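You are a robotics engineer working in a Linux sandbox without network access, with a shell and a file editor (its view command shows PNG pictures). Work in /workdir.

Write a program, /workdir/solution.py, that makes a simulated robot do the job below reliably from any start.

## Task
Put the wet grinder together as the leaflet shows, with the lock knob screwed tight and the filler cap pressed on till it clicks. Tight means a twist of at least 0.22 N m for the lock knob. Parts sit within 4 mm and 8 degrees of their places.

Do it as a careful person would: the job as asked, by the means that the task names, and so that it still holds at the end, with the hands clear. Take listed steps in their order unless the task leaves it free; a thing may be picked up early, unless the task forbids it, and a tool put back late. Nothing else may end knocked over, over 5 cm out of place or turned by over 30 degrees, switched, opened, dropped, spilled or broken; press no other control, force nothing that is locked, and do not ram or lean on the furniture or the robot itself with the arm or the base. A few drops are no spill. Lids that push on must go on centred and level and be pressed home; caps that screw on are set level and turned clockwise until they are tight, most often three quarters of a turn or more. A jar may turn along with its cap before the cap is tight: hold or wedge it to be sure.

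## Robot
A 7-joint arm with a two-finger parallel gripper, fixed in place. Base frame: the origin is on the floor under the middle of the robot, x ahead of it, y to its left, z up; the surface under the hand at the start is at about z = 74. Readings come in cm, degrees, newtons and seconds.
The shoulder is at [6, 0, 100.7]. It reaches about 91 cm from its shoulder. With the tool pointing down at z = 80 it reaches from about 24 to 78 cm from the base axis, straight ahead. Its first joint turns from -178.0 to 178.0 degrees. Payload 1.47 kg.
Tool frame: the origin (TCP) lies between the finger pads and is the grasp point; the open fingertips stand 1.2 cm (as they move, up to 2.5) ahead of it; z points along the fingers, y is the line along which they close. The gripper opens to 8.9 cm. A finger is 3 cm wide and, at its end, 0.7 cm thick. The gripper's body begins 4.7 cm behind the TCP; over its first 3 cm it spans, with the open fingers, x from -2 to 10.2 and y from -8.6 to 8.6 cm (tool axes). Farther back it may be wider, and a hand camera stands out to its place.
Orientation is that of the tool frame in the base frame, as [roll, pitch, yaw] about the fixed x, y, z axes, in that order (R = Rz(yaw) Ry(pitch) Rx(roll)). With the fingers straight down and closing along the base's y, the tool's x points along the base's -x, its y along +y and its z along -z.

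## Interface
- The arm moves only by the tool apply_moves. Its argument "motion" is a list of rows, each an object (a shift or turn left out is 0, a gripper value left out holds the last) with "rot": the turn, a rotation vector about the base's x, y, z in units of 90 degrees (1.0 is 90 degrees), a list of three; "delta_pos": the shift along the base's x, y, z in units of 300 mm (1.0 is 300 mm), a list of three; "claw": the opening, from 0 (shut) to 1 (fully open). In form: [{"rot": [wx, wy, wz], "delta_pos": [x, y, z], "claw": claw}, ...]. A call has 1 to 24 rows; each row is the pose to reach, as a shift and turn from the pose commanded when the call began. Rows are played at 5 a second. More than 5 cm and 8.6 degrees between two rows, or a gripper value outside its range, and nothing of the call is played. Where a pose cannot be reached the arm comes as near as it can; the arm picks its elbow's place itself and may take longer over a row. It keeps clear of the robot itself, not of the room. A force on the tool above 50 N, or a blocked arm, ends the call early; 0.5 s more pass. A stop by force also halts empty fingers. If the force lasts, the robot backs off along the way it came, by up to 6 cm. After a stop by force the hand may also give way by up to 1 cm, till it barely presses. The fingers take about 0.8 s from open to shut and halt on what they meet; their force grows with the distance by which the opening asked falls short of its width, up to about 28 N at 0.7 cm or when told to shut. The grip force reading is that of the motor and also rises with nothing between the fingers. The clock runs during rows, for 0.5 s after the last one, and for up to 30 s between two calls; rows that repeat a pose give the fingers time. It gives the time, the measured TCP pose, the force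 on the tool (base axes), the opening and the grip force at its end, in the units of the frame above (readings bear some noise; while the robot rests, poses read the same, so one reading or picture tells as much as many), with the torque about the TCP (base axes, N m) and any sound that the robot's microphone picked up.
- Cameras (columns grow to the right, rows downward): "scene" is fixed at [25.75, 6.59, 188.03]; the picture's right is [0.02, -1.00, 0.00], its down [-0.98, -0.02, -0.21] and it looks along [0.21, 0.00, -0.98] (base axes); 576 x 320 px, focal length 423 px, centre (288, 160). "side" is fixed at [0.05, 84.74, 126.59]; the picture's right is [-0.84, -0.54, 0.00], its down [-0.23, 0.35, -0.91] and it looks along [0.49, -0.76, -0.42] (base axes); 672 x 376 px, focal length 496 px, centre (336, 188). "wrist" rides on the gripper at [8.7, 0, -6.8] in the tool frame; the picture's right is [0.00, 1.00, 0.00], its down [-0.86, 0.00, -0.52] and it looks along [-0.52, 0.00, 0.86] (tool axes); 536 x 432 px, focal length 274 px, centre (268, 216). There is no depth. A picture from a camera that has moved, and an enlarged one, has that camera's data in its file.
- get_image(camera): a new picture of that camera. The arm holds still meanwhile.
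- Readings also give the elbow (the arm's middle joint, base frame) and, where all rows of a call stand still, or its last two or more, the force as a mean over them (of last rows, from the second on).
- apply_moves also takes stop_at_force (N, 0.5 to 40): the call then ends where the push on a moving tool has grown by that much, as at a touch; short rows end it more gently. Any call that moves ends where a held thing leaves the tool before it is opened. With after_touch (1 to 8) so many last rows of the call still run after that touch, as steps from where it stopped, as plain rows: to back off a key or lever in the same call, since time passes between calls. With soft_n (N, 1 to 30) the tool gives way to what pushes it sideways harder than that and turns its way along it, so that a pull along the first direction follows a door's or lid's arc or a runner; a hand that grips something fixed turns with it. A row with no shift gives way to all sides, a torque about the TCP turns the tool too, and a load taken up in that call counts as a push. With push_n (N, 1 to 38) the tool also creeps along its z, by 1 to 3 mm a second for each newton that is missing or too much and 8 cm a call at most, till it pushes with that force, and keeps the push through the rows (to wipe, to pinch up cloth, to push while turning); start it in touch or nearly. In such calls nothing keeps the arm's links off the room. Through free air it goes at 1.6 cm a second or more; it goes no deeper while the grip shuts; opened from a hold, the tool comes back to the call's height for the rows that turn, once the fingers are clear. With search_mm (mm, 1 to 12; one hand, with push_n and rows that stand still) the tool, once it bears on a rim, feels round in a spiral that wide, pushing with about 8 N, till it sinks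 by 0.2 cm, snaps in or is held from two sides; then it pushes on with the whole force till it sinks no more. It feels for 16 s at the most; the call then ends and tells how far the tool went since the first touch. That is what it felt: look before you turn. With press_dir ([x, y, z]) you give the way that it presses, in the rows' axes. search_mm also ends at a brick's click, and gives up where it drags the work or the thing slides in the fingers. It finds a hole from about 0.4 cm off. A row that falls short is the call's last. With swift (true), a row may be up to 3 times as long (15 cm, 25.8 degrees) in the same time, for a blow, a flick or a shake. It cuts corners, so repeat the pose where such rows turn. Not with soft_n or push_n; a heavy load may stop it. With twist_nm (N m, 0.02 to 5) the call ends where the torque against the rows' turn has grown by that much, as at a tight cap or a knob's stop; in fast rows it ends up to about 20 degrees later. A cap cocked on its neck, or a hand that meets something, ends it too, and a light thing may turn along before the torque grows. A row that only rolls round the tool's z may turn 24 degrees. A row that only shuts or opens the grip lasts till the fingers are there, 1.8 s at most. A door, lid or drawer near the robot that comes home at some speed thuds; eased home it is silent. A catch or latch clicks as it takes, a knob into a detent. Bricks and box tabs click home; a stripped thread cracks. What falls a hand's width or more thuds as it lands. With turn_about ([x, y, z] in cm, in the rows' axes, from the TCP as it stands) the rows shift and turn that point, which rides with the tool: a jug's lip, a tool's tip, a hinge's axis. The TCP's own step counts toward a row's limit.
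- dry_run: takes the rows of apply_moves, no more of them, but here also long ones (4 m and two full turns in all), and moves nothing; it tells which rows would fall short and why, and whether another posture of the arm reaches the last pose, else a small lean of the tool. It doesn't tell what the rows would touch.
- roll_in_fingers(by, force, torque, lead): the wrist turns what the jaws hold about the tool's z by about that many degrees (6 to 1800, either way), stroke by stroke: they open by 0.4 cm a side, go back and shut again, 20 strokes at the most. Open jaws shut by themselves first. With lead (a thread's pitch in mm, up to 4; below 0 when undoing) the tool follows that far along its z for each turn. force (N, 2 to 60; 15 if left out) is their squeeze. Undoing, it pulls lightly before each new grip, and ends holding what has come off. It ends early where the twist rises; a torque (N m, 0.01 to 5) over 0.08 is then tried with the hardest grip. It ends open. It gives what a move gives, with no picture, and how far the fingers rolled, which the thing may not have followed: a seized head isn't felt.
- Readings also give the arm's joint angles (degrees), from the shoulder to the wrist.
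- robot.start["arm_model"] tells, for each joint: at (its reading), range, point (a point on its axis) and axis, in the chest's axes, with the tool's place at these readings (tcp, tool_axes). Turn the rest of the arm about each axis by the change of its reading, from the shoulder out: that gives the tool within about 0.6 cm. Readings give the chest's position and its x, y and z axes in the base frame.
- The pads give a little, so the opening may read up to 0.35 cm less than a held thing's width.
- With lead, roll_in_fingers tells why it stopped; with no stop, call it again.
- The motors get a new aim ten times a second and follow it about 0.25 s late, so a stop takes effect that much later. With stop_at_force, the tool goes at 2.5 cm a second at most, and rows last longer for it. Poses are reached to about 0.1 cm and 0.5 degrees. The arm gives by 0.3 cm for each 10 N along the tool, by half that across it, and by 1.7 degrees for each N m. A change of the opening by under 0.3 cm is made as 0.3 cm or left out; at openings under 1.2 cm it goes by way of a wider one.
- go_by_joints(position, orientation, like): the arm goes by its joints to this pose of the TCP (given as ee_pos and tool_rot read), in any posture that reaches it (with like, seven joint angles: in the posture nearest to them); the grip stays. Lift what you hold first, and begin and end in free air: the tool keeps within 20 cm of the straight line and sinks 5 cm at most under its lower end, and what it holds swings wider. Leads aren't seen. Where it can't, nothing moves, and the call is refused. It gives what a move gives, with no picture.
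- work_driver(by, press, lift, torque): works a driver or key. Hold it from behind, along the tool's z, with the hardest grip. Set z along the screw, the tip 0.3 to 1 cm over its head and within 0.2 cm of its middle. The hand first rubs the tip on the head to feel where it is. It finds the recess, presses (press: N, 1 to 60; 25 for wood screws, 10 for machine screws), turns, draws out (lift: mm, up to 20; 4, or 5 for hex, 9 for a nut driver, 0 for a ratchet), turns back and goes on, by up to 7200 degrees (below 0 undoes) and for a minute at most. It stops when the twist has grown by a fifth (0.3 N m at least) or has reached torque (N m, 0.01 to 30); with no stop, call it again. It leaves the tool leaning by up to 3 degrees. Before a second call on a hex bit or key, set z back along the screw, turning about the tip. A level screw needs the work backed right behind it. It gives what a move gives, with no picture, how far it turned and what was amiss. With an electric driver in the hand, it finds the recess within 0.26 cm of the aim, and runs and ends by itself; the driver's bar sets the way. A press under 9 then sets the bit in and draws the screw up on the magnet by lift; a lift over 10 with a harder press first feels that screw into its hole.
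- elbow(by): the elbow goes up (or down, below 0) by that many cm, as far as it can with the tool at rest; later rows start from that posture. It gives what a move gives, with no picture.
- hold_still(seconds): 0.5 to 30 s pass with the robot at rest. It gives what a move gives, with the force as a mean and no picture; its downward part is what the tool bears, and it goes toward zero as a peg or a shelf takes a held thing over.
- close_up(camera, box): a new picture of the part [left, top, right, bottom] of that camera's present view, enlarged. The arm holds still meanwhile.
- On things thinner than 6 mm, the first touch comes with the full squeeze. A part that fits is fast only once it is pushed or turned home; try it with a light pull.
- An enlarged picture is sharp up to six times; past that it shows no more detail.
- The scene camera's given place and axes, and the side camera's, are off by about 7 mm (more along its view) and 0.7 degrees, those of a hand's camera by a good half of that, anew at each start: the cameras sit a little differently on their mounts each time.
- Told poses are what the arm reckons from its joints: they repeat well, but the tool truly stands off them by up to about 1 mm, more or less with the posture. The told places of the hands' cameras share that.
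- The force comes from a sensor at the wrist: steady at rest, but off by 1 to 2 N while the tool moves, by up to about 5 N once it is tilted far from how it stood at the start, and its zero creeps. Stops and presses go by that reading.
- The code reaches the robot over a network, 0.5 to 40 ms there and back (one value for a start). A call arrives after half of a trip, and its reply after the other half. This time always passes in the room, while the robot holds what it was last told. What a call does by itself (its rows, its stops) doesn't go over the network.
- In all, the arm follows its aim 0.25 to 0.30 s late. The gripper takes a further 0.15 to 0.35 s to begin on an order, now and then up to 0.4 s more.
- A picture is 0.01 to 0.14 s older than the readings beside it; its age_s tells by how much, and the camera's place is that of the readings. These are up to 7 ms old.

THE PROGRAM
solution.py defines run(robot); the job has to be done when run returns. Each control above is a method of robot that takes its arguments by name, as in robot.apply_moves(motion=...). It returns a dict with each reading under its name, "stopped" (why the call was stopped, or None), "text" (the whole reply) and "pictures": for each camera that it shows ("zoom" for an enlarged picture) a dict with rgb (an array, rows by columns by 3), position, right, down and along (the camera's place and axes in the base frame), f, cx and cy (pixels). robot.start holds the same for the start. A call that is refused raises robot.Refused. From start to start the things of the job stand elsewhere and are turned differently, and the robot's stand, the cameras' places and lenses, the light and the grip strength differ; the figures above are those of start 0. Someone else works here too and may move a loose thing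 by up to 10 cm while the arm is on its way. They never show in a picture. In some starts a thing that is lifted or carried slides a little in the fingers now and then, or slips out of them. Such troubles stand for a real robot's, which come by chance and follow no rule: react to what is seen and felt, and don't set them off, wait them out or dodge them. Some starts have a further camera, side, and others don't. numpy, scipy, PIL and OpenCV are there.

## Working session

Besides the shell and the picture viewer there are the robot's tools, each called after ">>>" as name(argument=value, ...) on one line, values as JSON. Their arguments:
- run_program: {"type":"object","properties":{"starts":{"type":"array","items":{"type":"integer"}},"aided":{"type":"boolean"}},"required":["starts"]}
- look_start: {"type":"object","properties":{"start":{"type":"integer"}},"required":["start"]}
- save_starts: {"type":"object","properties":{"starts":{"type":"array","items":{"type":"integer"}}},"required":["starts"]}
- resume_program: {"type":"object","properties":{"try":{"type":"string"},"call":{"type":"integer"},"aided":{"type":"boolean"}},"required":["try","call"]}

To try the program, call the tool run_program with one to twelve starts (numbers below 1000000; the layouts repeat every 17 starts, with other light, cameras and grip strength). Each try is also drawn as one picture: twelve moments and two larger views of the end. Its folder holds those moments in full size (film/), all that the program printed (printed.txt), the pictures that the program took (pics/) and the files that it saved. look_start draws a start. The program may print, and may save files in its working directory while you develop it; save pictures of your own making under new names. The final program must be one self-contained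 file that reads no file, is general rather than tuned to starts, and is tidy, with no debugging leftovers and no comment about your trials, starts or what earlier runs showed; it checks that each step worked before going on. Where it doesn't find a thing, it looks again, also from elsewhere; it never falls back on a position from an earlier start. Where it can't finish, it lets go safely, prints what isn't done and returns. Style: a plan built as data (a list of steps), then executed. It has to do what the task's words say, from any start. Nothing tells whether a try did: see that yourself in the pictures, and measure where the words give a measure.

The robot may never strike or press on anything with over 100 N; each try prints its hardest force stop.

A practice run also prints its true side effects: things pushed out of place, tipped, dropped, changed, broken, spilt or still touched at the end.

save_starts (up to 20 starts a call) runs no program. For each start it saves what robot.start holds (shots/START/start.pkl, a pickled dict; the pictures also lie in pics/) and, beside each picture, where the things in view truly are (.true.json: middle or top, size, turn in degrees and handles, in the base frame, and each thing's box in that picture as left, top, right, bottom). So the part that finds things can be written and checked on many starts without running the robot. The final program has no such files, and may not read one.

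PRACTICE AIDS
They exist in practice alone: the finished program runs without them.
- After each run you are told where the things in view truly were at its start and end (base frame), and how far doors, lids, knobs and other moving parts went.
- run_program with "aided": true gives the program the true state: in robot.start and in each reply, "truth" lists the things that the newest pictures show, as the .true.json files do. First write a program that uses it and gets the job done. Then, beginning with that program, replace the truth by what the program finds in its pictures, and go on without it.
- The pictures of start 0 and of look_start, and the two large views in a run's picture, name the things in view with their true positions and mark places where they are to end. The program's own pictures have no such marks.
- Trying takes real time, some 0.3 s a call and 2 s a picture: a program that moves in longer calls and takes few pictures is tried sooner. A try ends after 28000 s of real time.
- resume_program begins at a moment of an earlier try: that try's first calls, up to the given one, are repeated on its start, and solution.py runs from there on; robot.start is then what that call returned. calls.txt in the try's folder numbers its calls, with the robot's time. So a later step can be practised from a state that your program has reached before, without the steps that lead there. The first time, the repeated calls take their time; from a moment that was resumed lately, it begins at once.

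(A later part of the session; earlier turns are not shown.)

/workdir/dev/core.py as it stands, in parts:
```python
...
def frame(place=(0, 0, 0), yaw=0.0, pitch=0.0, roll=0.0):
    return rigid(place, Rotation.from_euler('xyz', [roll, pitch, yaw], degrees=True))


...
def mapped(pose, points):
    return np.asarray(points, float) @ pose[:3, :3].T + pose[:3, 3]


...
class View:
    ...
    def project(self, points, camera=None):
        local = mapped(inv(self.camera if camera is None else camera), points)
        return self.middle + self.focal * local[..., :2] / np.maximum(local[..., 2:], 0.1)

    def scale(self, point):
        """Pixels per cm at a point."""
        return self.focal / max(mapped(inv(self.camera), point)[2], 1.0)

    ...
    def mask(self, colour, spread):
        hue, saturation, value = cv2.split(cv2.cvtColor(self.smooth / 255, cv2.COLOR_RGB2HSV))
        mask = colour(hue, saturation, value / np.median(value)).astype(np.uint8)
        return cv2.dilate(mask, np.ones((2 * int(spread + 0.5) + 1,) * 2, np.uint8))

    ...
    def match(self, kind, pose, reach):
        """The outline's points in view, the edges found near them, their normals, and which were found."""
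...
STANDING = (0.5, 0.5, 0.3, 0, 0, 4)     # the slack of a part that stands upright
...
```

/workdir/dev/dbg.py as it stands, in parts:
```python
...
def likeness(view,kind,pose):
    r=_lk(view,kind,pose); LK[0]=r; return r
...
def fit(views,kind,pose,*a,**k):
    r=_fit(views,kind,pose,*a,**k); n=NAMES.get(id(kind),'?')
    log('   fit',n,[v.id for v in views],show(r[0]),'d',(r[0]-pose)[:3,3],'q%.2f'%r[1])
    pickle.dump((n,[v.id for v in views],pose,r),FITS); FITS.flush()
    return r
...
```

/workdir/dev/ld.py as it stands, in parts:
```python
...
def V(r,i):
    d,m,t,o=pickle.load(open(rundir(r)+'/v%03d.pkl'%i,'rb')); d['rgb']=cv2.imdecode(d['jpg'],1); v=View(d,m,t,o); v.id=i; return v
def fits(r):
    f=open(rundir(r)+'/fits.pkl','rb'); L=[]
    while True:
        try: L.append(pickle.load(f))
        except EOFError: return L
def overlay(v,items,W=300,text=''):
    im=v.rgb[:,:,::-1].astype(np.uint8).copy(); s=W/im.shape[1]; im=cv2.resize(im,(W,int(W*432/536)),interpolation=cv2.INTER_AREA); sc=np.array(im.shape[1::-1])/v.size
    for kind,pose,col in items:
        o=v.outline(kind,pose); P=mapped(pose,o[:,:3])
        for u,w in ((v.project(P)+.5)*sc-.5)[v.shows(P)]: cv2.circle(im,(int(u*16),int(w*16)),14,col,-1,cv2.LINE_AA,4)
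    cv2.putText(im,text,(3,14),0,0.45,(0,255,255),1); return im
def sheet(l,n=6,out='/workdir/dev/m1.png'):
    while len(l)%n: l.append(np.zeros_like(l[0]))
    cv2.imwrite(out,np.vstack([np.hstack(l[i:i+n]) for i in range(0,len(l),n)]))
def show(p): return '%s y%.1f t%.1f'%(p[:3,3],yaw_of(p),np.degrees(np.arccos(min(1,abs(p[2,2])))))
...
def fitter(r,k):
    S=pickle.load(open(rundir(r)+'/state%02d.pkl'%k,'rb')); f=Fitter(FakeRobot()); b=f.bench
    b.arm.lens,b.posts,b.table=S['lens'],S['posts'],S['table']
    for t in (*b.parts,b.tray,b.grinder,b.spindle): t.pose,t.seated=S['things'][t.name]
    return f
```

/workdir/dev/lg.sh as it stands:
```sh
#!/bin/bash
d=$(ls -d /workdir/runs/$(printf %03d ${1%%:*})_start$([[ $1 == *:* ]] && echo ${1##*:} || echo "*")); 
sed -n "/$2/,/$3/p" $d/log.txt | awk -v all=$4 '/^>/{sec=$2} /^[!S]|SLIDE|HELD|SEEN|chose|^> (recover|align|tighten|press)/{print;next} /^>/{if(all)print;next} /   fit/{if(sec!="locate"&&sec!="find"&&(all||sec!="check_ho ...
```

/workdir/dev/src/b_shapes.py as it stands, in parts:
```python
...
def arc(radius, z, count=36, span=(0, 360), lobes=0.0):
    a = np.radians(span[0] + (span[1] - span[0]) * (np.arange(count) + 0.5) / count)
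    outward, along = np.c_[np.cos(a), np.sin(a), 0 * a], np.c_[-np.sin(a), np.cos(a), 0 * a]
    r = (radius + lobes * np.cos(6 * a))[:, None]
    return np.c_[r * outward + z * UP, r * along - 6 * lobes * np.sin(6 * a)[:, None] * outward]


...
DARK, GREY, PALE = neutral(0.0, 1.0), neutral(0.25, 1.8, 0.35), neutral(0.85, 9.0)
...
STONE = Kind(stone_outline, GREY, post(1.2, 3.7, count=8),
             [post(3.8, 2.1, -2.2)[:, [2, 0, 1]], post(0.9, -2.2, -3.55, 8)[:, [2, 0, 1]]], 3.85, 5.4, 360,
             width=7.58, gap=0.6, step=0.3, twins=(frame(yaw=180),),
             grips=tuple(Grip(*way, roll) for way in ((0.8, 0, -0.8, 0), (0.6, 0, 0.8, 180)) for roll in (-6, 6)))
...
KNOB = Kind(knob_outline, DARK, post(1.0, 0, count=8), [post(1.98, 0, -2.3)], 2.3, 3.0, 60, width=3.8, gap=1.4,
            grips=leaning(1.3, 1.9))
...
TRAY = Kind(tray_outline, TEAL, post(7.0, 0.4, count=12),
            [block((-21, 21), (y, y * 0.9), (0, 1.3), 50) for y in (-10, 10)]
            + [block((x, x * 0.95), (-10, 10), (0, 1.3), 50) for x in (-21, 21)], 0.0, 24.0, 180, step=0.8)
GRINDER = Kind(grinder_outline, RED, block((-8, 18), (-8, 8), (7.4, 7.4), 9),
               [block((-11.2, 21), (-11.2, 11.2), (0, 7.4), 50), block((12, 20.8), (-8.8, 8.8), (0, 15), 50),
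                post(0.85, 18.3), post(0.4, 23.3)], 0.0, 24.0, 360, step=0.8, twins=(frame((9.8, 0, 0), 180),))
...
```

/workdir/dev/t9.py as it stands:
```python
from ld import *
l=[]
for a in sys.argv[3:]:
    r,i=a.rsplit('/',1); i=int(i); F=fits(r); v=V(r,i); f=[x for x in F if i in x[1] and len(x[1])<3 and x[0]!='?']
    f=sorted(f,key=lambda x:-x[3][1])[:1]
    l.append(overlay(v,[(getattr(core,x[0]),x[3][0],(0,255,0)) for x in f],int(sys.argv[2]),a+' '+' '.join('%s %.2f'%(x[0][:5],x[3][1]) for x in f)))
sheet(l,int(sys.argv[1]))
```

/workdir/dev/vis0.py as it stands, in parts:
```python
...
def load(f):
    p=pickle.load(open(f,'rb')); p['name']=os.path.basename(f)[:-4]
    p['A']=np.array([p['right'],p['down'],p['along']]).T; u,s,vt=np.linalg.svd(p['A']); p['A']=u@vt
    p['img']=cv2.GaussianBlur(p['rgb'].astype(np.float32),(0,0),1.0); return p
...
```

```bash
cd /workdir/runs; for s in 36 27; do awk '/^STEP/{printf "\n%s:",$2; last=999} / J \[/{match($0,/J \[[^]]*\]/); j=substr($0,RSTART+3,RLENGTH-4); split(j,a," "); if((a[1]-last)^2>625){printf " (%s,%s,%s)",a[1],a[2],a[3]; last=a[1]}}' 048_start$s/log.txt; done; echo; grep -h -o "out of reach.*" 048_start*/log.txt | cut -c1-260 | sort | uniq -c | head; grep -A12 "STEP 10" 048_start21/log.txt | grep -E "fit|chose" | head; grep -E "fit KNOB" 048_start21/log.txt | tail -4; for d in 048_start*; do echo -n "$d "; grep "fit GRINDER" $d/log.txt | sort -t q -k2 | awk '{print $3,$(NF-7),$(NF-6),$(NF-5),$NF}' | grep -o -E "^\[[0-9]+\]|y-?[0-9.]+|q[0-9.]+" | tr '\n' ' ' | awk '{for(i=NF-8;i<=NF;i++)printf "%s ",$i; print ""}'; done
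```

```text
 (-31,29,-94) (29,-30,94) (-5,-1,0)
0: (1,20,-52) (-27,16,70)
1: (-29,26,28) (13,65,-59) (-13,-6,1)
2: (-19,-19,13)
3: (-23,-6,5)
4: (-19,-5,3) (-58,-21,-48) (-87,-31,-102) (-56,-26,-102) (-27,-13,-1)
5: (-10,-2,98) (-42,-29,22) (-90,-29,-48) (-60,-24,-81)
6: (-60,-18,-26) (-33,-18,17)
7: (-44,-5,4) (-99,-30,-44) (-29,-16,15)
8: (-32,-15,13) (-63,1,-1) (-27,-15,13)
9: (-33,-9,7)
10: (-21,-16,13)
11: (-28,-16,14) (-58,-26,-99) (-27,-7,129) (-58,-24,-84) (-23,-6,145) (-56,-22,-72) (-22,-6,160) (-53,-20,-60) (-21,-5,173) (-50,-18,-50) (26,7,175) (62,31,175) (34,9,-26) (65,38,-6)
12: (85,84,-39) (34,48,-47) (-34,27,-93) (32,-28,93) (5,1,0)
0: (-21,30,-59)
1: (-7,-19,-32)
2: (-7,-6,2)
3: (-15,-4,1) (-48,2,-39) (-21,-11,15)
4: (-25,-7,10) (-56,-66,45) (-87,-83,-69) (-55,-53,-74)
5: (-67,-50,-15) (-39,-23,7)
6: (-16,-4,104) (-47,-36,-5)
7: (-57,-12,13) (-86,-62,-80) (-33,-19,23)
8: (-36,-18,20) (-98,-28,20) (-128,-36,25)
9: (-122,31,-30) (-61,38,-27) (-35,-21,19)
10: (-61,23,-16)
11: (-46,-18,20) (-16,-5,176) (-43,-15,-39) (52,21,175) (20,6,-26) (61,58,176) (33,84,176) (60,60,12) (34,84,176)
12: (66,68,22) (92,81,-27) (54,50,-49)
13: (37,-17,11)
14: (44,29,-27)
      1 out of reach, approached as far as the arm can: row 10 (row 10: joint 1, 7 at its end (1 is at the shoulder); short by 0.1 cm and 14.0 degrees)
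      1 out of reach, approached as far as the arm can: row 11 (row 11: joint 1, 7 at its end (1 is at the shoulder); short by 0.0 cm and 18.0 degrees)
      1 out of reach, approached as far as the arm can: row 11 (row 11: joint 1, 7 at its end (1 is at the shoulder); short by 0.0 cm and 5.0 degrees)
      1 out of reach, approached as far as the arm can: row 12 (row 12: joint 1, 7 at its end (1 is at the shoulder); short by 0.0 cm and 7.0 degrees)
      1 out of reach, approached as far as the arm can: row 13 (row 13: joint 1, 7 at its end (1 is at the shoulder); short by 0.1 cm and 17.0 degrees)
      1 out of reach, approached as far as the arm can: row 14 (row 14: joint 1, 7 at its end (1 is at the shoulder); short by 0.0 cm and 4.0 degrees)
      1 out of reach, approached as far as the arm can: row 15 (row 15: joint 1, 7 at its end (1 is at the shoulder); short by 0.2 cm and 12.0 degrees)
      1 out of reach, approached as far as the arm can: row 9 (row 9: joint 1 at its end (1 is at the shoulder); short by 0.4 cm and 0.0 degrees)
      1 out of reach, approached as far as the arm can: row 9 (row 9: joint 1 at its end (1 is at the shoulder); short by 0.5 cm and 0.0 degrees)
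      2 out of reach, approached as far as the arm can: row 9 (row 9: joint 1 at its end (1 is at the shoulder); short by 0.7 cm and 0.0 degrees)
   fit KNOB [101] [67.59 39.48 75.85] y47.6 t0.0 d [-0.02  0.02 -0.32] q0.75
   fit CAP [101] [74.31 32.64 75.79] y0.0 t0.0 d [ 0.05 -0.02 -0.09] q0.92
   fit KNOB [102] [67.59 39.49 75.83] y46.0 t0.0 d [ 0.03 -0.01 -0.35] q0.62
  chose inf 0.0 Grip(depth=1.3, pitch=0.0, offset=0.0, heading=0.0, roll=0.0) -180.0
   fit KNOB [107] [67.58 39.47 75.78] y46.4 t0.0 d [0.   0.02 0.  ] q0.71
   fit KNOB [108] [67.59 39.48 75.79] y46.1 t0.0 d [0.01 0.03 0.01] q0.65
   fit KNOB [109] [67.56 39.45 75.71] y46.3 t0.0 d [-0.03  0.03 -0.09] q0.92
   fit KNOB [110] [67.64 39.55 75.78] y46.1 t0.0 d [ 0.05 -0.   -0.02] q0.62
048_start21 q0.58 [2] y41.4 q0.74 [1] q0.93 [4] y41.6 q0.93 
048_start22 [2] y44.9 q0.72 [4] y45.2 q0.73 [1] y44.5 q0.87 
048_start25 [7] y48.3 q0.80 [6] y48.4 q0.89 [1] y48.7 q0.91 
048_start26 [3] y-178.4 q0.67 [4] y1.6 q0.68 [3] y1.6 q0.88 
048_start27 [1] y135.2 q0.63 [3] y-45.1 q0.66 [1] y-45.4 q0.82 
048_start28 [3] y135.1 q0.67 [2] y-44.6 q0.78 [1] y-44.1 q0.93 
048_start29 q0.60 [3] q0.64 [1] y-176.5 q0.74 [2] y3.6 q0.75 
048_start30 [2] y2.7 q0.61 [2] y2.9 q0.72 [1] y1.7 q0.91 
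048_start31 [2] y46.9 q0.83 [5] y47.0 q0.86 [1] y47.0 q0.95 
048_start32 [3] y178.4 q0.63 [4] y-1.9 q0.64 [3] y-1.9 q0.84 
048_start33 [1] y42.2 q0.76 [4] y42.2 q0.88 [2] y42.1 q0.93 
048_start36 [2] y-45.4 q0.61 [4] y-47.1 q0.65 [1] y-46.5 q0.89 
```

```bash
cd /workdir/dev; cat t7.py; grep -A8 "> check_hold" ../runs/048_start31/log.txt | grep -E "KNOB"; python t9.py 4 400 48:31/96 48:31/98 48:31/99 48:31/100 48:30/3 48:25/3 48:21/3 48:29/3
```

```text
from ld import *
import re
def cases(r):
    F=fits(r); txt=open(rundir(r)+'/log.txt').read().split('\n'); out=[]; last=None
    for i,l in enumerate(txt):
        if 'HELD' in l:
            m=re.search(r'fit (\w+) \[(\d+)\]',txt[i-1]); 
            if m: last=(m.group(1),int(m.group(2)))
        m=re.match(r'> check_hold.*views (\d+)',l)
        if m and last: out.append((last,int(m.group(1))+1))
    return F,out
for r in sys.argv[1:]:
    F,cs=cases(r)
    for (n,i0),i1 in cs:
        kind=getattr(core,n); v0=V(r,i0); v=V(r,i1)
        f=[x for x in F if x[1]==[i0]][-1]
        pose,q0,_=fit([v0],kind,f[2],IN_HAND,0.15); l0=likeness(v0,kind,pose)
        seen=inv(v0.tool)@pose; tool=v.tool; before=tool@seen
        turns=[shifted(tool@frame(pitch=a)@seen,-mapped(tool@frame(pitch=a),seen[:3,3])) for a in range(-18,19,3)]
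        plumb=before[:3,3]+np.arange(-1.6,1.2,0.06)[:,None]*UP
        plane=grid(before[:3,3],1.2,0.08,tool[:3,[0,2]].T)
        H=[('stay',before,IN_HAND),('stayS',before,SLIDING)]
        for nm,T,P,s in (('plumb',turns[6:7],plumb,SLIDING),('pitch',turns,plumb,SLIDING),('plane',turns,plane,IN_HAND)):
            H+=[(nm,st,s) for _,st in search(v,kind,T,P,0.1,coloured=False)]
        s='%s %s %d>%d q0 %.2f l0 %.2f'%(r,n,i0,i1,q0,l0)
        for nm,st,sl in H:
            p,q,_=fit([v],kind,st,sl,0.12); d=(p-before)[:3,3]
            s+=' | %s q%.2f m%.2f h%.2f z%.2f a%.1f'%(nm,q,q*likeness(v,kind,p),norm(d[:2]),d[2],norm(turn_between(before,p)))
        print(s)
   fit KNOB [98] [ 25.98  41.85 102.17] y-132.9 t1.2 d [-0. -0.  0.] q0.74
   fit KNOB [98] [ 25.98  41.86 102.17] y-132.9 t1.2 d [ 0.   -0.    0.01] q0.74
   fit KNOB [98] [ 25.98  41.86 102.17] y-132.9 t1.2 d [-0.   -0.   -0.01] q0.74
   fit KNOB [98] [ 25.98  41.86 102.35] y-132.8 t8.2 d [ 0.    0.   -0.02] q0.45
   fit KNOB [98] [ 25.27  41.06 101.41] y-132.9 t0.8 d [0.06 0.02 0.04] q0.81
```

View /workdir/dev/m1.png

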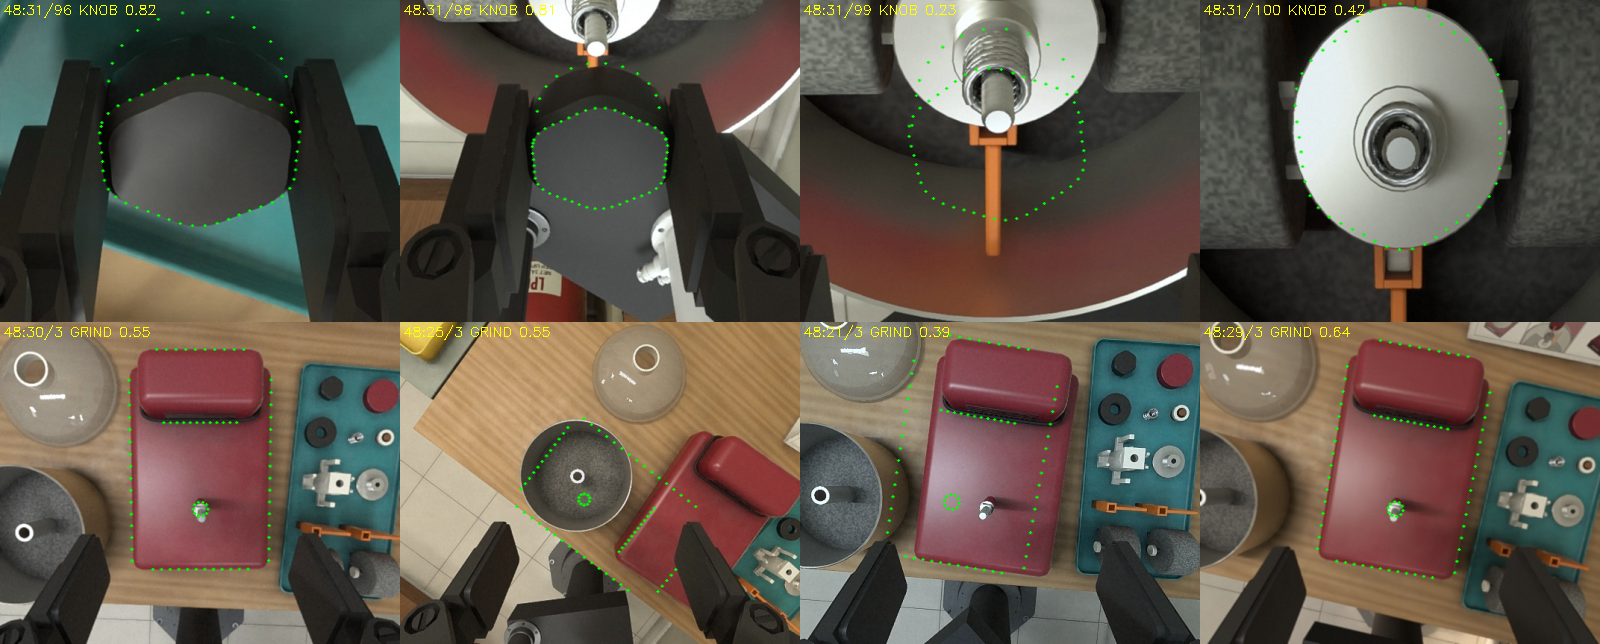

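```bash
cd /workdir/dev; python - <<'EOF'
from ld import *
for s in (21,22,25,26,27,29,30,31,32,33,36):
    f=fitter('48:%d'%s,1); print(s,show(f.bench.grinder.pose),end=' | ')
print()
for s in (30,25):
    for n,ids,p,r in fits('48:%d'%s):
        if n=='GRINDER' and ids[0]>1 and r[1]>0.5: print(s,ids,show(p),'->',show(r[0]),'%.2f %.2f'%(r[1],likeness(V('48:%d'%s,ids[0]),GRINDER,r[0])))
EOF
grep -h SLIDE ../runs/04[1-8]*/log.txt | grep -v drum | sed 's/  */ /g'; grep -h -B1 -A3 "> lower" ../runs/048_start30/log.txt | head -0; ./lg.sh 48:30 "STEP 3" "STEP 4" | cut -c1-170
```

```text
21 [35.27 36.35 74.  ] y41.6 t0.0 | 22 [32.8  30.96 73.96] y45.2 t0.0 | 25 [29.38 37.35 73.98] y48.3 t0.0 | 26 [48.26  6.19 74.06] y1.6 t0.0 | 27 [ 35.7  -26.4   73.99] y-45.1 t0.0 | 29 [46.31 10.45 74.01] y3.3 t0.0 | 30 [55.56  1.94 73.99] y2.8 t0.0 | 31 [25.96 41.83 73.99] y47.0 t0.0 | 32 [45.09  8.45 74.02] y-1.9 t0.0 | 33 [38.65 33.07 74.  ] y42.2 t0.0 | 36 [ 33.26 -30.27  74.03] y-47.1 t0.0 | 
30 [2] [56.46  1.86 74.  ] y4.0 t0.0 -> [56.32  2.09 73.91] y2.9 t0.0 0.72 0.48
30 [2] [66.23  2.54 74.  ] y-176.0 t0.0 -> [66.97  2.63 73.39] y-177.3 t0.0 0.58 0.31
30 [2] [61.08  1.97 74.  ] y4.0 t0.0 -> [61.35  2.36 73.38] y2.7 t0.0 0.61 0.28
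30 [3] [56.12  2.24 74.  ] y4.0 t0.0 -> [56.28  2.05 73.95] y2.8 t0.0 0.55 0.47
30 [3] [65.89  2.93 74.  ] y-176.0 t0.0 -> [65.46  2.51 73.39] y-177.2 t0.0 0.54 0.24
25 [2] [36.94 43.96 74.  ] y-136.0 t0.0 -> [37.41 43.97 75.29] y-136.6 t0.0 0.51 0.26
25 [3] [38.94 45.81 74.  ] y-132.0 t0.0 -> [40.09 44.94 73.21] y-131.2 t0.0 0.55 0.26
25 [3] [10.62 50.61 74.  ] y-48.0 t0.0 -> [10.38 50.53 74.5 ] y-45.2 t0.0 0.55 0.27
25 [6] [29.44 37.8  74.  ] y48.0 t0.0 -> [29.17 37.28 74.06] y48.4 t0.0 0.89 0.44
25 [6] [36.   45.09 74.  ] y-132.0 t0.0 -> [36.44 45.48 73.81] y-131.5 t0.0 0.58 0.34
25 [7] [29.56 37.12 74.  ] y48.0 t0.0 -> [29.24 37.28 74.02] y48.3 t0.0 0.80 0.50
 SLIDE lid [ 0. -0. 0.13] [-0.14 -0.74 -0. ]
 SLIDE first stone [-0. 0. -0.28] [ 0.01 4.63 -0.06]
 SLIDE first stone [ 0. 0. -0.23] [-0.02 2.36 -0.04]
 SLIDE pressure plate [-0. 0. 0.37] [ 0.25 0.05 -0. ]
 SLIDE spring [ 0. 0. -0.11] [-0.28 -8.53 -0.02]
 SLIDE lid [-0.11 -0. 0.61] [0.03 0.64 0. ]
 SLIDE roller holder [ 0. -0. 0.16] [-1.51 -0.07 1.03]
 SLIDE first wiper [-0. -0. 0.71] [-0.39 -1. -0.46]
 SLIDE lock knob [-1.06 0.02 0.76] [ 0.15 0.33 -0.03]
 SLIDE spring [-0.01 0. 0.18] [ -0.33 -18.11 -0.05]
 SLIDE spring [-0.01 0. 0.1 ] [-0.12 -9.06 -0.01]
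STEP 3 place roller holder robot
 chose 0.22 0.0 Grip(depth=1.6,pitch=0.0,offset=0.0,heading=0.0,roll=0.0) -180.0
 fit HOLDER [41] [ 56.98 -21.87 80.36] y177.7 t0.0 d [-0.02 0.02 -0. ] q0.94
 fit HOLDER [40,41] [ 56.95 -21.87 80.32] y177.8 t0.0 d [ 0.01 0.01 -0.05] q0.90
 263.8 2 [56.88,-21.89,81.11] [180.0,-0.1,-2.1] F [-0.2,0.0,0.3] M [0.01,-0.04,-0.01] w 3.81 27.3
 fit HOLDER [42] [ 56.97 -21.9 80.3 ] y177.7 t0.4 d [ 0.03 -0.01 -0.01] q0.96
 HELD roller holder pick [0.07 0. 0.79] seen-held (([0.03,0.01,0.01]),([-0.15,-0.37, 0.16]))
 fit STUD [43] [55.56 1.91 97.29] y2.8 t0.0 d [-0.01 -0. 0. ] q1.00
 SLIDE roller holder [ 0. -0. 0.16] [-1.51 -0.07 1.03]
 283.1 24 {sf: 4.0} [55.47,1.89,99.79] [-178.6,-0.1,3.7] F [-0.1,0.1,-0.4] M [-0.01,-0.01,0.0] w 3.77 27.2 
 288.4 24 {sf: 4.0} [55.49,1.88,95.04] [-178.9,-0.2,3.6] F [0.6,-2.5,-0.8] M [-0.15,-0.03,-0.01] w 3.77 27.1 
 291.1 11 {sf: 4.0} [55.5,1.88,93.41] [-179.0,-0.3,3.7] F [0.3,-0.7,0.8] M [-0.01,-0.01,0.0] w 3.77 26.9 stopped in row 11: FORCE
 fit HOLDER [45] [55.6 1.93 92.44] y177.8 t0.3 d [ 0.03 -0.04 0.05] q0.87
 SEEN True lk 0.63
STEP 4 place first stone robot
```

```bash
cd /workdir/dev; python - <<'EOF'
from ld import *
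L=[]
for s in (21,22,26,27,29,31,32,36):
    r='48:%d'%s; F=[x for x in fits(r) if x[0]=='KNOB']
    two=[x for x in F if len(x[1])==2]
    i=two[0][1][0] if two else 102; p=[x for x in F if x[1]==[i]][-1][3]
    print(s,i,show(p[0]),'%.2f'%p[1], show(two[0][3][0]) if two else '')
    v=V(r,i); v.rgb=255*(v.rgb/255)**0.5; q=p[0].copy(); q[2,3]=76.7
    L.append(overlay(v,[(KNOB,q,(0,255,0))],400,r))
sheet(L,4)
EOF
python - <<'EOF'
import json
d=json.load(open('/workdir/shots/0/pics/000_scene.true.json')); print([t for t in d['things'] if 'knob' in t['name']])
EOF
```

```text
21 102 [67.59 39.49 75.83] y46.0 t0.0 0.62 
22 87 [68.19 33.12 76.62] y44.8 t0.0 1.00 [68.19 33.12 76.63] y164.7 t0.0
26 89 [ 70.99 -14.47  76.64] y-0.7 t0.0 1.00 [ 70.99 -14.47  76.68] y119.2 t0.0
27 88 [ 36.75 -56.61  76.63] y15.0 t0.0 1.00 [ 36.76 -56.61  76.66] y74.9 t0.0
29 92 [67.36 -9.48 76.61] y1.5 t0.0 1.00 [67.36 -9.47 76.66] y121.5 t0.0
31 94 [56.7  42.98 76.57] y46.3 t0.0 1.00 [56.7  42.99 76.57] y166.3 t0.0
32 89 [ 66.97 -14.26  76.63] y0.8 t0.0 1.00 [ 66.97 -14.26  76.67] y120.8 t0.0
36 97 [ 36.83 -63.62  76.65] y15.1 t0.0 1.00 [ 36.81 -63.62  76.64] y75.0 t0.0
[{'name': 'lock knob', 'centre': [67.8, -10.1, 75.5], 'size': [3.8, 3.8, 2.3], 'yaw': -91.0, 'tilt': 0, 'foot_top_z': [74.4, 76.7], 'box': [343, 88, 356, 103]}]
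```

View /workdir/dev/m1.png

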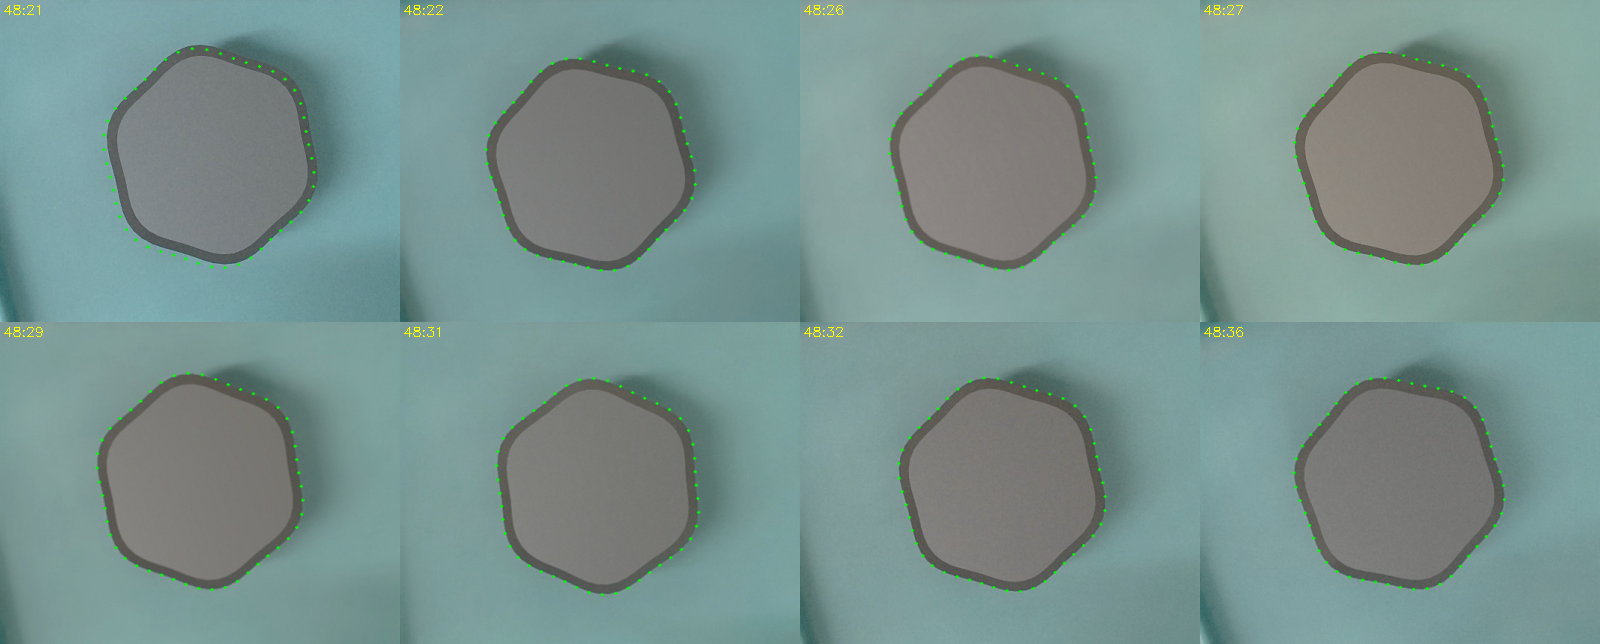

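```bash
cd /workdir/dev; python - <<'EOF'
from ld import *
import dataclasses
out=[]
for s in (22,26,27,29,31,32,36):
    r='48:%d'%s; F=[x for x in fits(r) if x[0]=='KNOB']
    two=[x for x in F if len(x[1])==2][0]; i=two[1][0]; p=[x for x in F if x[1]==[i]][-1][3][0]; v=V(r,i)
    k=dataclasses.replace(KNOB,outline=lambda e:arc(1.73,0,48,lobes=0.075))
    P,E,N,ok=v.match(k,p,0.06); d=((E-v.project(mapped(p,P)))*N).sum(1)/v.scale(p[:3,3]); sg=np.sign(((v.project(mapped(p,P))-v.project(p[:3,3]))*N).sum(1))
    a=np.arctan2(P[:,1],P[:,0]); out.append(np.linalg.lstsq(np.c_[np.ones(len(a)),np.cos(6*a)],d*sg,rcond=None)[0])
print(np.round(np.array(out)*100,1).tolist())
b=fitter('48:27',0).bench
for n,ids,p,r in fits('48:28'):
    if n=='STONE' and r[1]>0.45: print(ids,show(r[0]),'%.2f %.2f'%(r[1],likeness(V('48:28',ids[0]),STONE,r[0])))
for s in (29,33): print(os.popen('./lg.sh 48:%d "STEP 4" "STEP 5" | tail -9 | cut -c1-130'%s).read())
print(os.popen('./lg.sh 48:26 "STEP 1 " "STEP 2" 1 | sed -n "/> lower/,/> recover/p" | cut -c1-190').read())
EOF
```

```text
[[-2.1, -1.0], [-1.9, -1.0], [-2.4, -1.0], [-1.9, -1.0], [-2.1, -1.0], [-2.3, -1.0], [-2.2, -1.0]]
[12] [ 41.73 -56.39  79.22] y44.6 t0.0 0.48 0.21
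[13] [ 11.85 -33.53  78.74] y-139.6 t0.0 0.50 0.35
[13] [ 11.36 -33.3   78.08] y42.8 t0.0 0.51 0.20
[14] [ 42.68 -57.63  78.38] y43.4 t0.0 0.47 0.25
[14] [ 30.42 -47.27  78.55] y-141.8 t0.0 0.48 0.15
[15] [ 34.46 -56.15  78.26] y-122.4 t0.0 0.50 0.13
[16] [ 17.85 -25.83  78.62] y54.1 t0.0 0.45 0.18
[16] [ 14.44 -40.29  77.23] y-137.1 t0.0 0.53 0.17
[16] [ 14.45 -40.3   77.26] y44.4 t0.0 0.47 0.17
[17] [ 32.78 -47.29  78.3 ] y-109.0 t0.0 0.54 0.30
[17] [ 56.33 -66.75  77.94] y45.7 t0.0 0.56 0.33
[17] [ 56.3  -66.81  77.87] y-134.7 t0.0 0.48 0.23
[17] [ 53.83 -69.34  77.81] y45.5 t0.0 0.46 0.23
[18] [  4.21 -34.74  78.06] y24.1 t0.0 0.49 0.28
[18] [ 13.6  -41.52  78.21] y-134.3 t0.0 0.77 0.41
[18] [ 13.6  -41.06  77.59] y44.4 t0.0 0.52 0.25
[18] [ 21.44 -47.68  78.18] y132.7 t0.0 0.52 0.20
[18] [ 18.03 -37.81  77.5 ] y-134.6 t0.0 0.57 0.26
[18] [ 18.01 -37.82  77.47] y45.1 t0.0 0.53 0.21
[19] [ 34.98 -66.17  77.94] y134.7 t0.0 0.47 0.26
[19] [ 17.95 -57.53  77.8 ] y-139.5 t0.0 0.46 0.22
[19] [ 17.86 -57.28  77.58] y39.7 t0.0 0.56 0.23
[19] [ 46.78 -76.19  77.65] y-147.1 t0.0 0.53 0.23
! transfer it does not sit in its place lk 0.31
> recover
 fit STONE [51] [46.58 4.71 88.3 ] y-83.8 t6.0 d [ 0.01 -0.01 -0.01] q0.44
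 fit STONE [52] [46.67 4.83 88.25] y-86.5 t6.0 d [-0.02 0. -0.07] q0.49
 SEEN False lk 0.28
 fit STONE [53] [46.71 4.72 88.2 ] y-86.8 t6.0 d [ 0.02 0.01 -0.12] q0.57
 fit STONE [54] [46.75 4.7 88.33] y-85.5 t6.1 d [ 0.06 -0.01 0.02] q0.53
 SEEN True lk 0.33
STEP 5 place second stone robot

 364.0 11 {sf: 4.0} [41.99,29.39,89.17] [179.9,0.0,131.9] F [-0.4,0.4,-4.8] M [-0.04,-0.04,0.0] w 7.55 24.8 stopped in row 11: FOR
 fit STONE [57] [42.45 28.78 88.23] y-53.6 t6.0 d [ 0. -0.04 -0.06] q0.48
 fit STONE [58] [42.42 28.84 88.3 ] y-47.8 t6.0 d [0.03 0.03 0.01] q0.50
 SEEN False lk 0.29
! transfer it does not sit in its place lk 0.29
> recover
 fit STONE [59] [42.47 28.91 88.24] y-47.8 t6.0 d [-0.03 -0.02 -0.06] q0.70
 SEEN True lk 0.33
STEP 5 place second stone robot

> lower drum
 165.8 24 {sf: 8.0} [47.31,6.09,99.84] [179.9,-25.9,7.7] F [0.0,0.0,-13.2] M [-0.01,0.14,0.0] w 2.6 27.6 
 171.2 24 {sf: 8.0} [47.29,6.05,95.05] [179.9,-26.0,7.7] F [0.0,0.0,-13.3] M [-0.02,0.14,-0.01] w 2.6 27.7 
 177.4 24 {sf: 8.0} [47.31,6.07,90.35] [179.9,-26.0,7.8] F [0.0,-0.2,-13.3] M [0.02,0.14,0.0] w 2.6 28.2 
 179.2 6 {sf: 8.0} [47.27,6.06,89.57] [179.9,-26.1,7.7] F [-1.1,0.3,-12.1] M [-0.02,0.13,0.01] w 2.6 28.1 stopped in row 6: FORCE
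> release drum
 180.6 2 [47.5,6.07,89.72] [179.8,-26.9,7.8] F [-5.5,0.6,-2.8] M [-0.05,-0.3,-0.03] w 4.2 0.0
 182.0 7 {sf: 8} [47.58,6.05,90.92] [179.8,-27.7,7.7] F [-7.9,-0.5,2.8] M [-0.01,-0.42,0.0] w 4.2 0.0 stopped in row 4: FORCE
! release the fingers caught on something lk 0.78
! transfer the fingers caught on something lk 0.78
> recover
```

```bash
cd /workdir/dev; python - <<'EOF'
from ld import *
L=[]
T=[frame((20.9,-34.6,78.25),-136)@frame((0.65,0,0)),frame((14.2,-41.1,78.25),-136)@frame((0.65,0,0))]
for i in (12,13,16,18):
    v=V('48:28',i); L.append(overlay(v,[(STONE,p,(0,255,0)) for p in T],400,str(i)))
for i in (12,13,16,18):
    v=V('48:28',i); m=v.mask(GREY,0); L.append(cv2.resize(cv2.cvtColor(m*255,cv2.COLOR_GRAY2BGR),L[0].shape[1::-1]))
    print(i,[('%.2f'%fit([v],STONE,p,STANDING,.45)[1],'%.2f'%likeness(v,STONE,fit([v],STONE,p,STANDING,.45)[0])) for p in T])
F=fits('48:29')
for i in (49,50,51,54):
    f=[x for x in F if x[1]==[i]][-1]; L.append(overlay(V('48:29',i),[(STONE,f[3][0],(0,255,0))],400,str(i)))
sheet(L,4)
EOF
```

```text
12 [('0.65', '0.00'), ('0.45', '0.00')]
13 [('0.89', '0.40'), ('0.78', '0.26')]
16 [('0.81', '0.29'), ('0.71', '0.37')]
18 [('0.81', '0.33'), ('0.86', '0.45')]
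```

View /workdir/dev/m1.png

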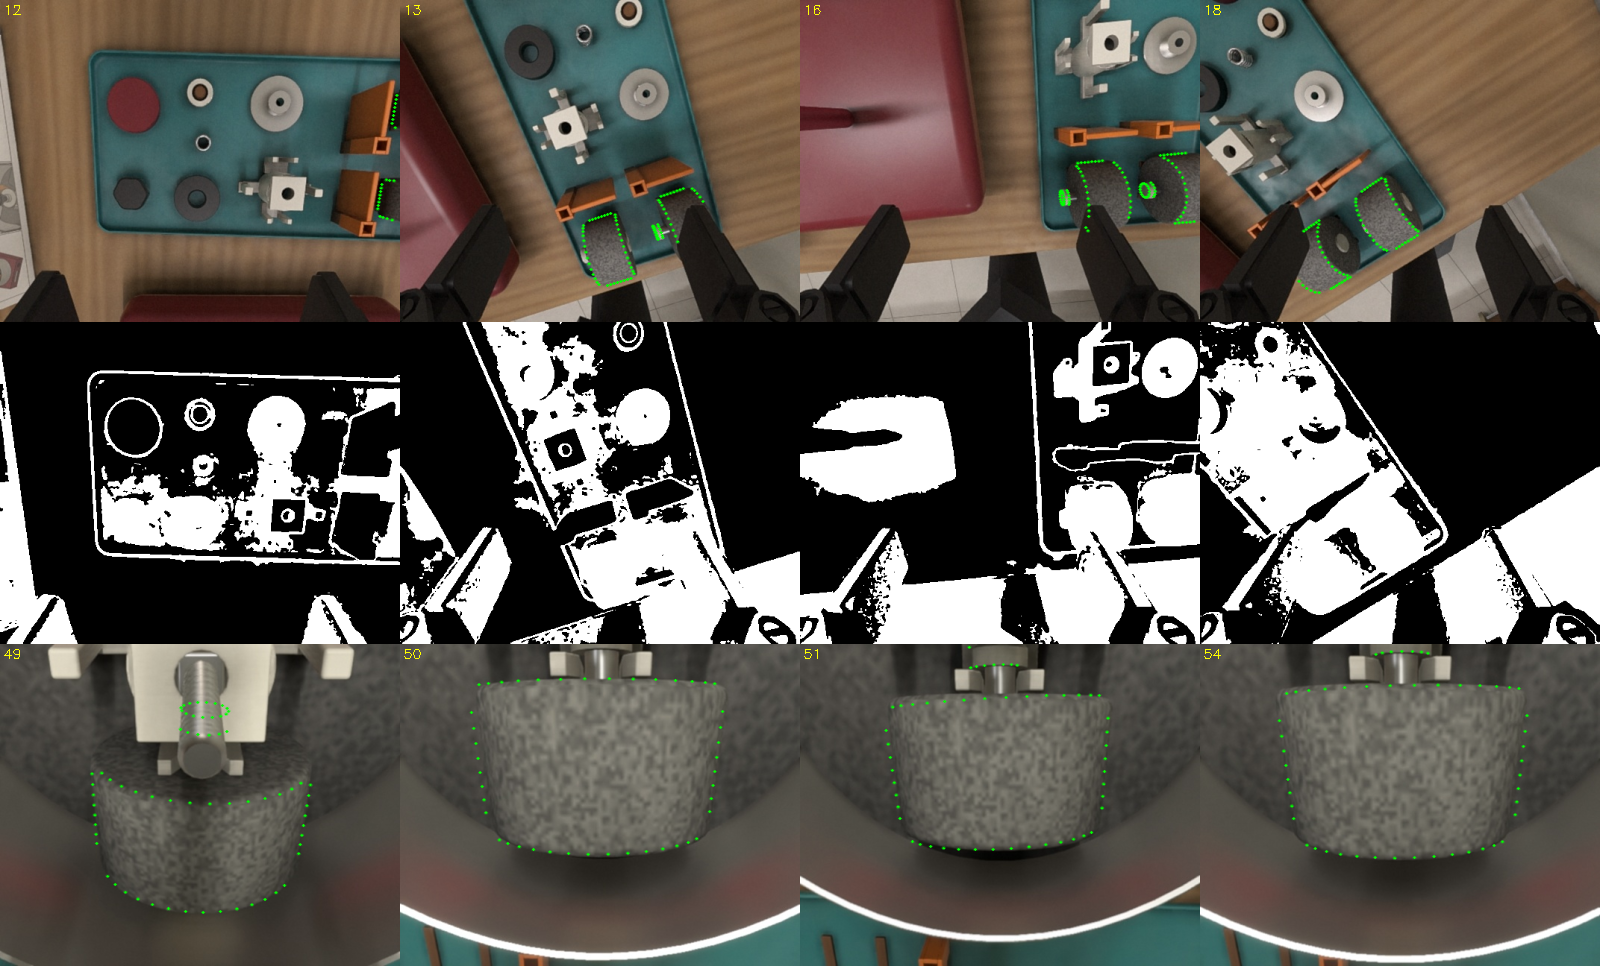

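```bash
cd /workdir/dev; python - <<'EOF'
from ld import *
L=[]
for s in (21,22,25,26,27,28,29,30,31,32,33,36):
    r='48:%d'%s; F=[x for x in fits(r) if x[0]=='TRAY' and x[1][0]>1]
    i=max(x[1][0] for x in F); v=V(r,i)
    c=sorted([(x[3][1]*likeness(v,TRAY,x[3][0]),x[3][0],x[3][1]) for x in F if x[1][0]==i],key=lambda o:-o[0])
    print(s,i,['%.2f q%.2f %s'%(m,q,show(p)[:-5]) for m,p,q in c[:2]])
    L.append(overlay(v,[(TRAY,c[0][1],(0,255,0))],260,r))
sheet(L,6)
EOF
```

```text
21 2 ['0.38 q0.86 [69.31 34.3  74.51] y46.0', '0.35 q0.89 [59.44 24.09 74.53] y46.0']
22 2 ['0.39 q0.95 [59.32 18.32 75.03] y44.6', '0.23 q0.60 [69.23 28.1  75.14] y44.2']
25 2 ['0.46 q0.95 [52.58 25.07 73.84] y41.9', '0.27 q0.72 [62.22 34.89 75.03] y41.5']
26 2 ['0.63 q1.00 [ 55.17 -19.63  74.22] y-0.6', '0.27 q0.70 [ 68.35 -19.74  74.28] y-0.3']
27 2 ['0.42 q0.95 [ 21.59 -48.5   74.17] y134.9', '0.08 q0.41 [ 25.18 -63.75  73.36] y52.9']
28 2 ['0.32 q0.81 [ 34.1  -54.84  74.07] y135.3']
29 2 ['0.33 q0.80 [ 50.87 -14.89  74.91] y1.3', '0.05 q0.35 [ 65.3  -23.17  75.55] y104.3']
30 2 ['0.36 q0.86 [ 60.05 -23.72  74.18] y-1.9', '0.31 q0.74 [ 73.83 -23.88  74.64] y177.8']
31 2 ['0.44 q0.98 [49.15 27.59 73.57] y46.3', '0.18 q0.62 [57.92 37.94 74.57] y46.2']
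32 2 ['0.55 q0.95 [ 50.78 -19.66  74.01] y0.5', '0.19 q0.59 [ 64.59 -19.49  74.4 ] y0.5']
33 2 ['0.41 q0.93 [59.02 18.17 74.15] y44.9', '0.25 q0.57 [68.43 27.43 74.05] y44.8']
36 2 ['0.33 q0.78 [ 21.71 -55.86  73.75] y134.9', '0.24 q0.69 [ 31.65 -65.02  74.58] y134.4']
```

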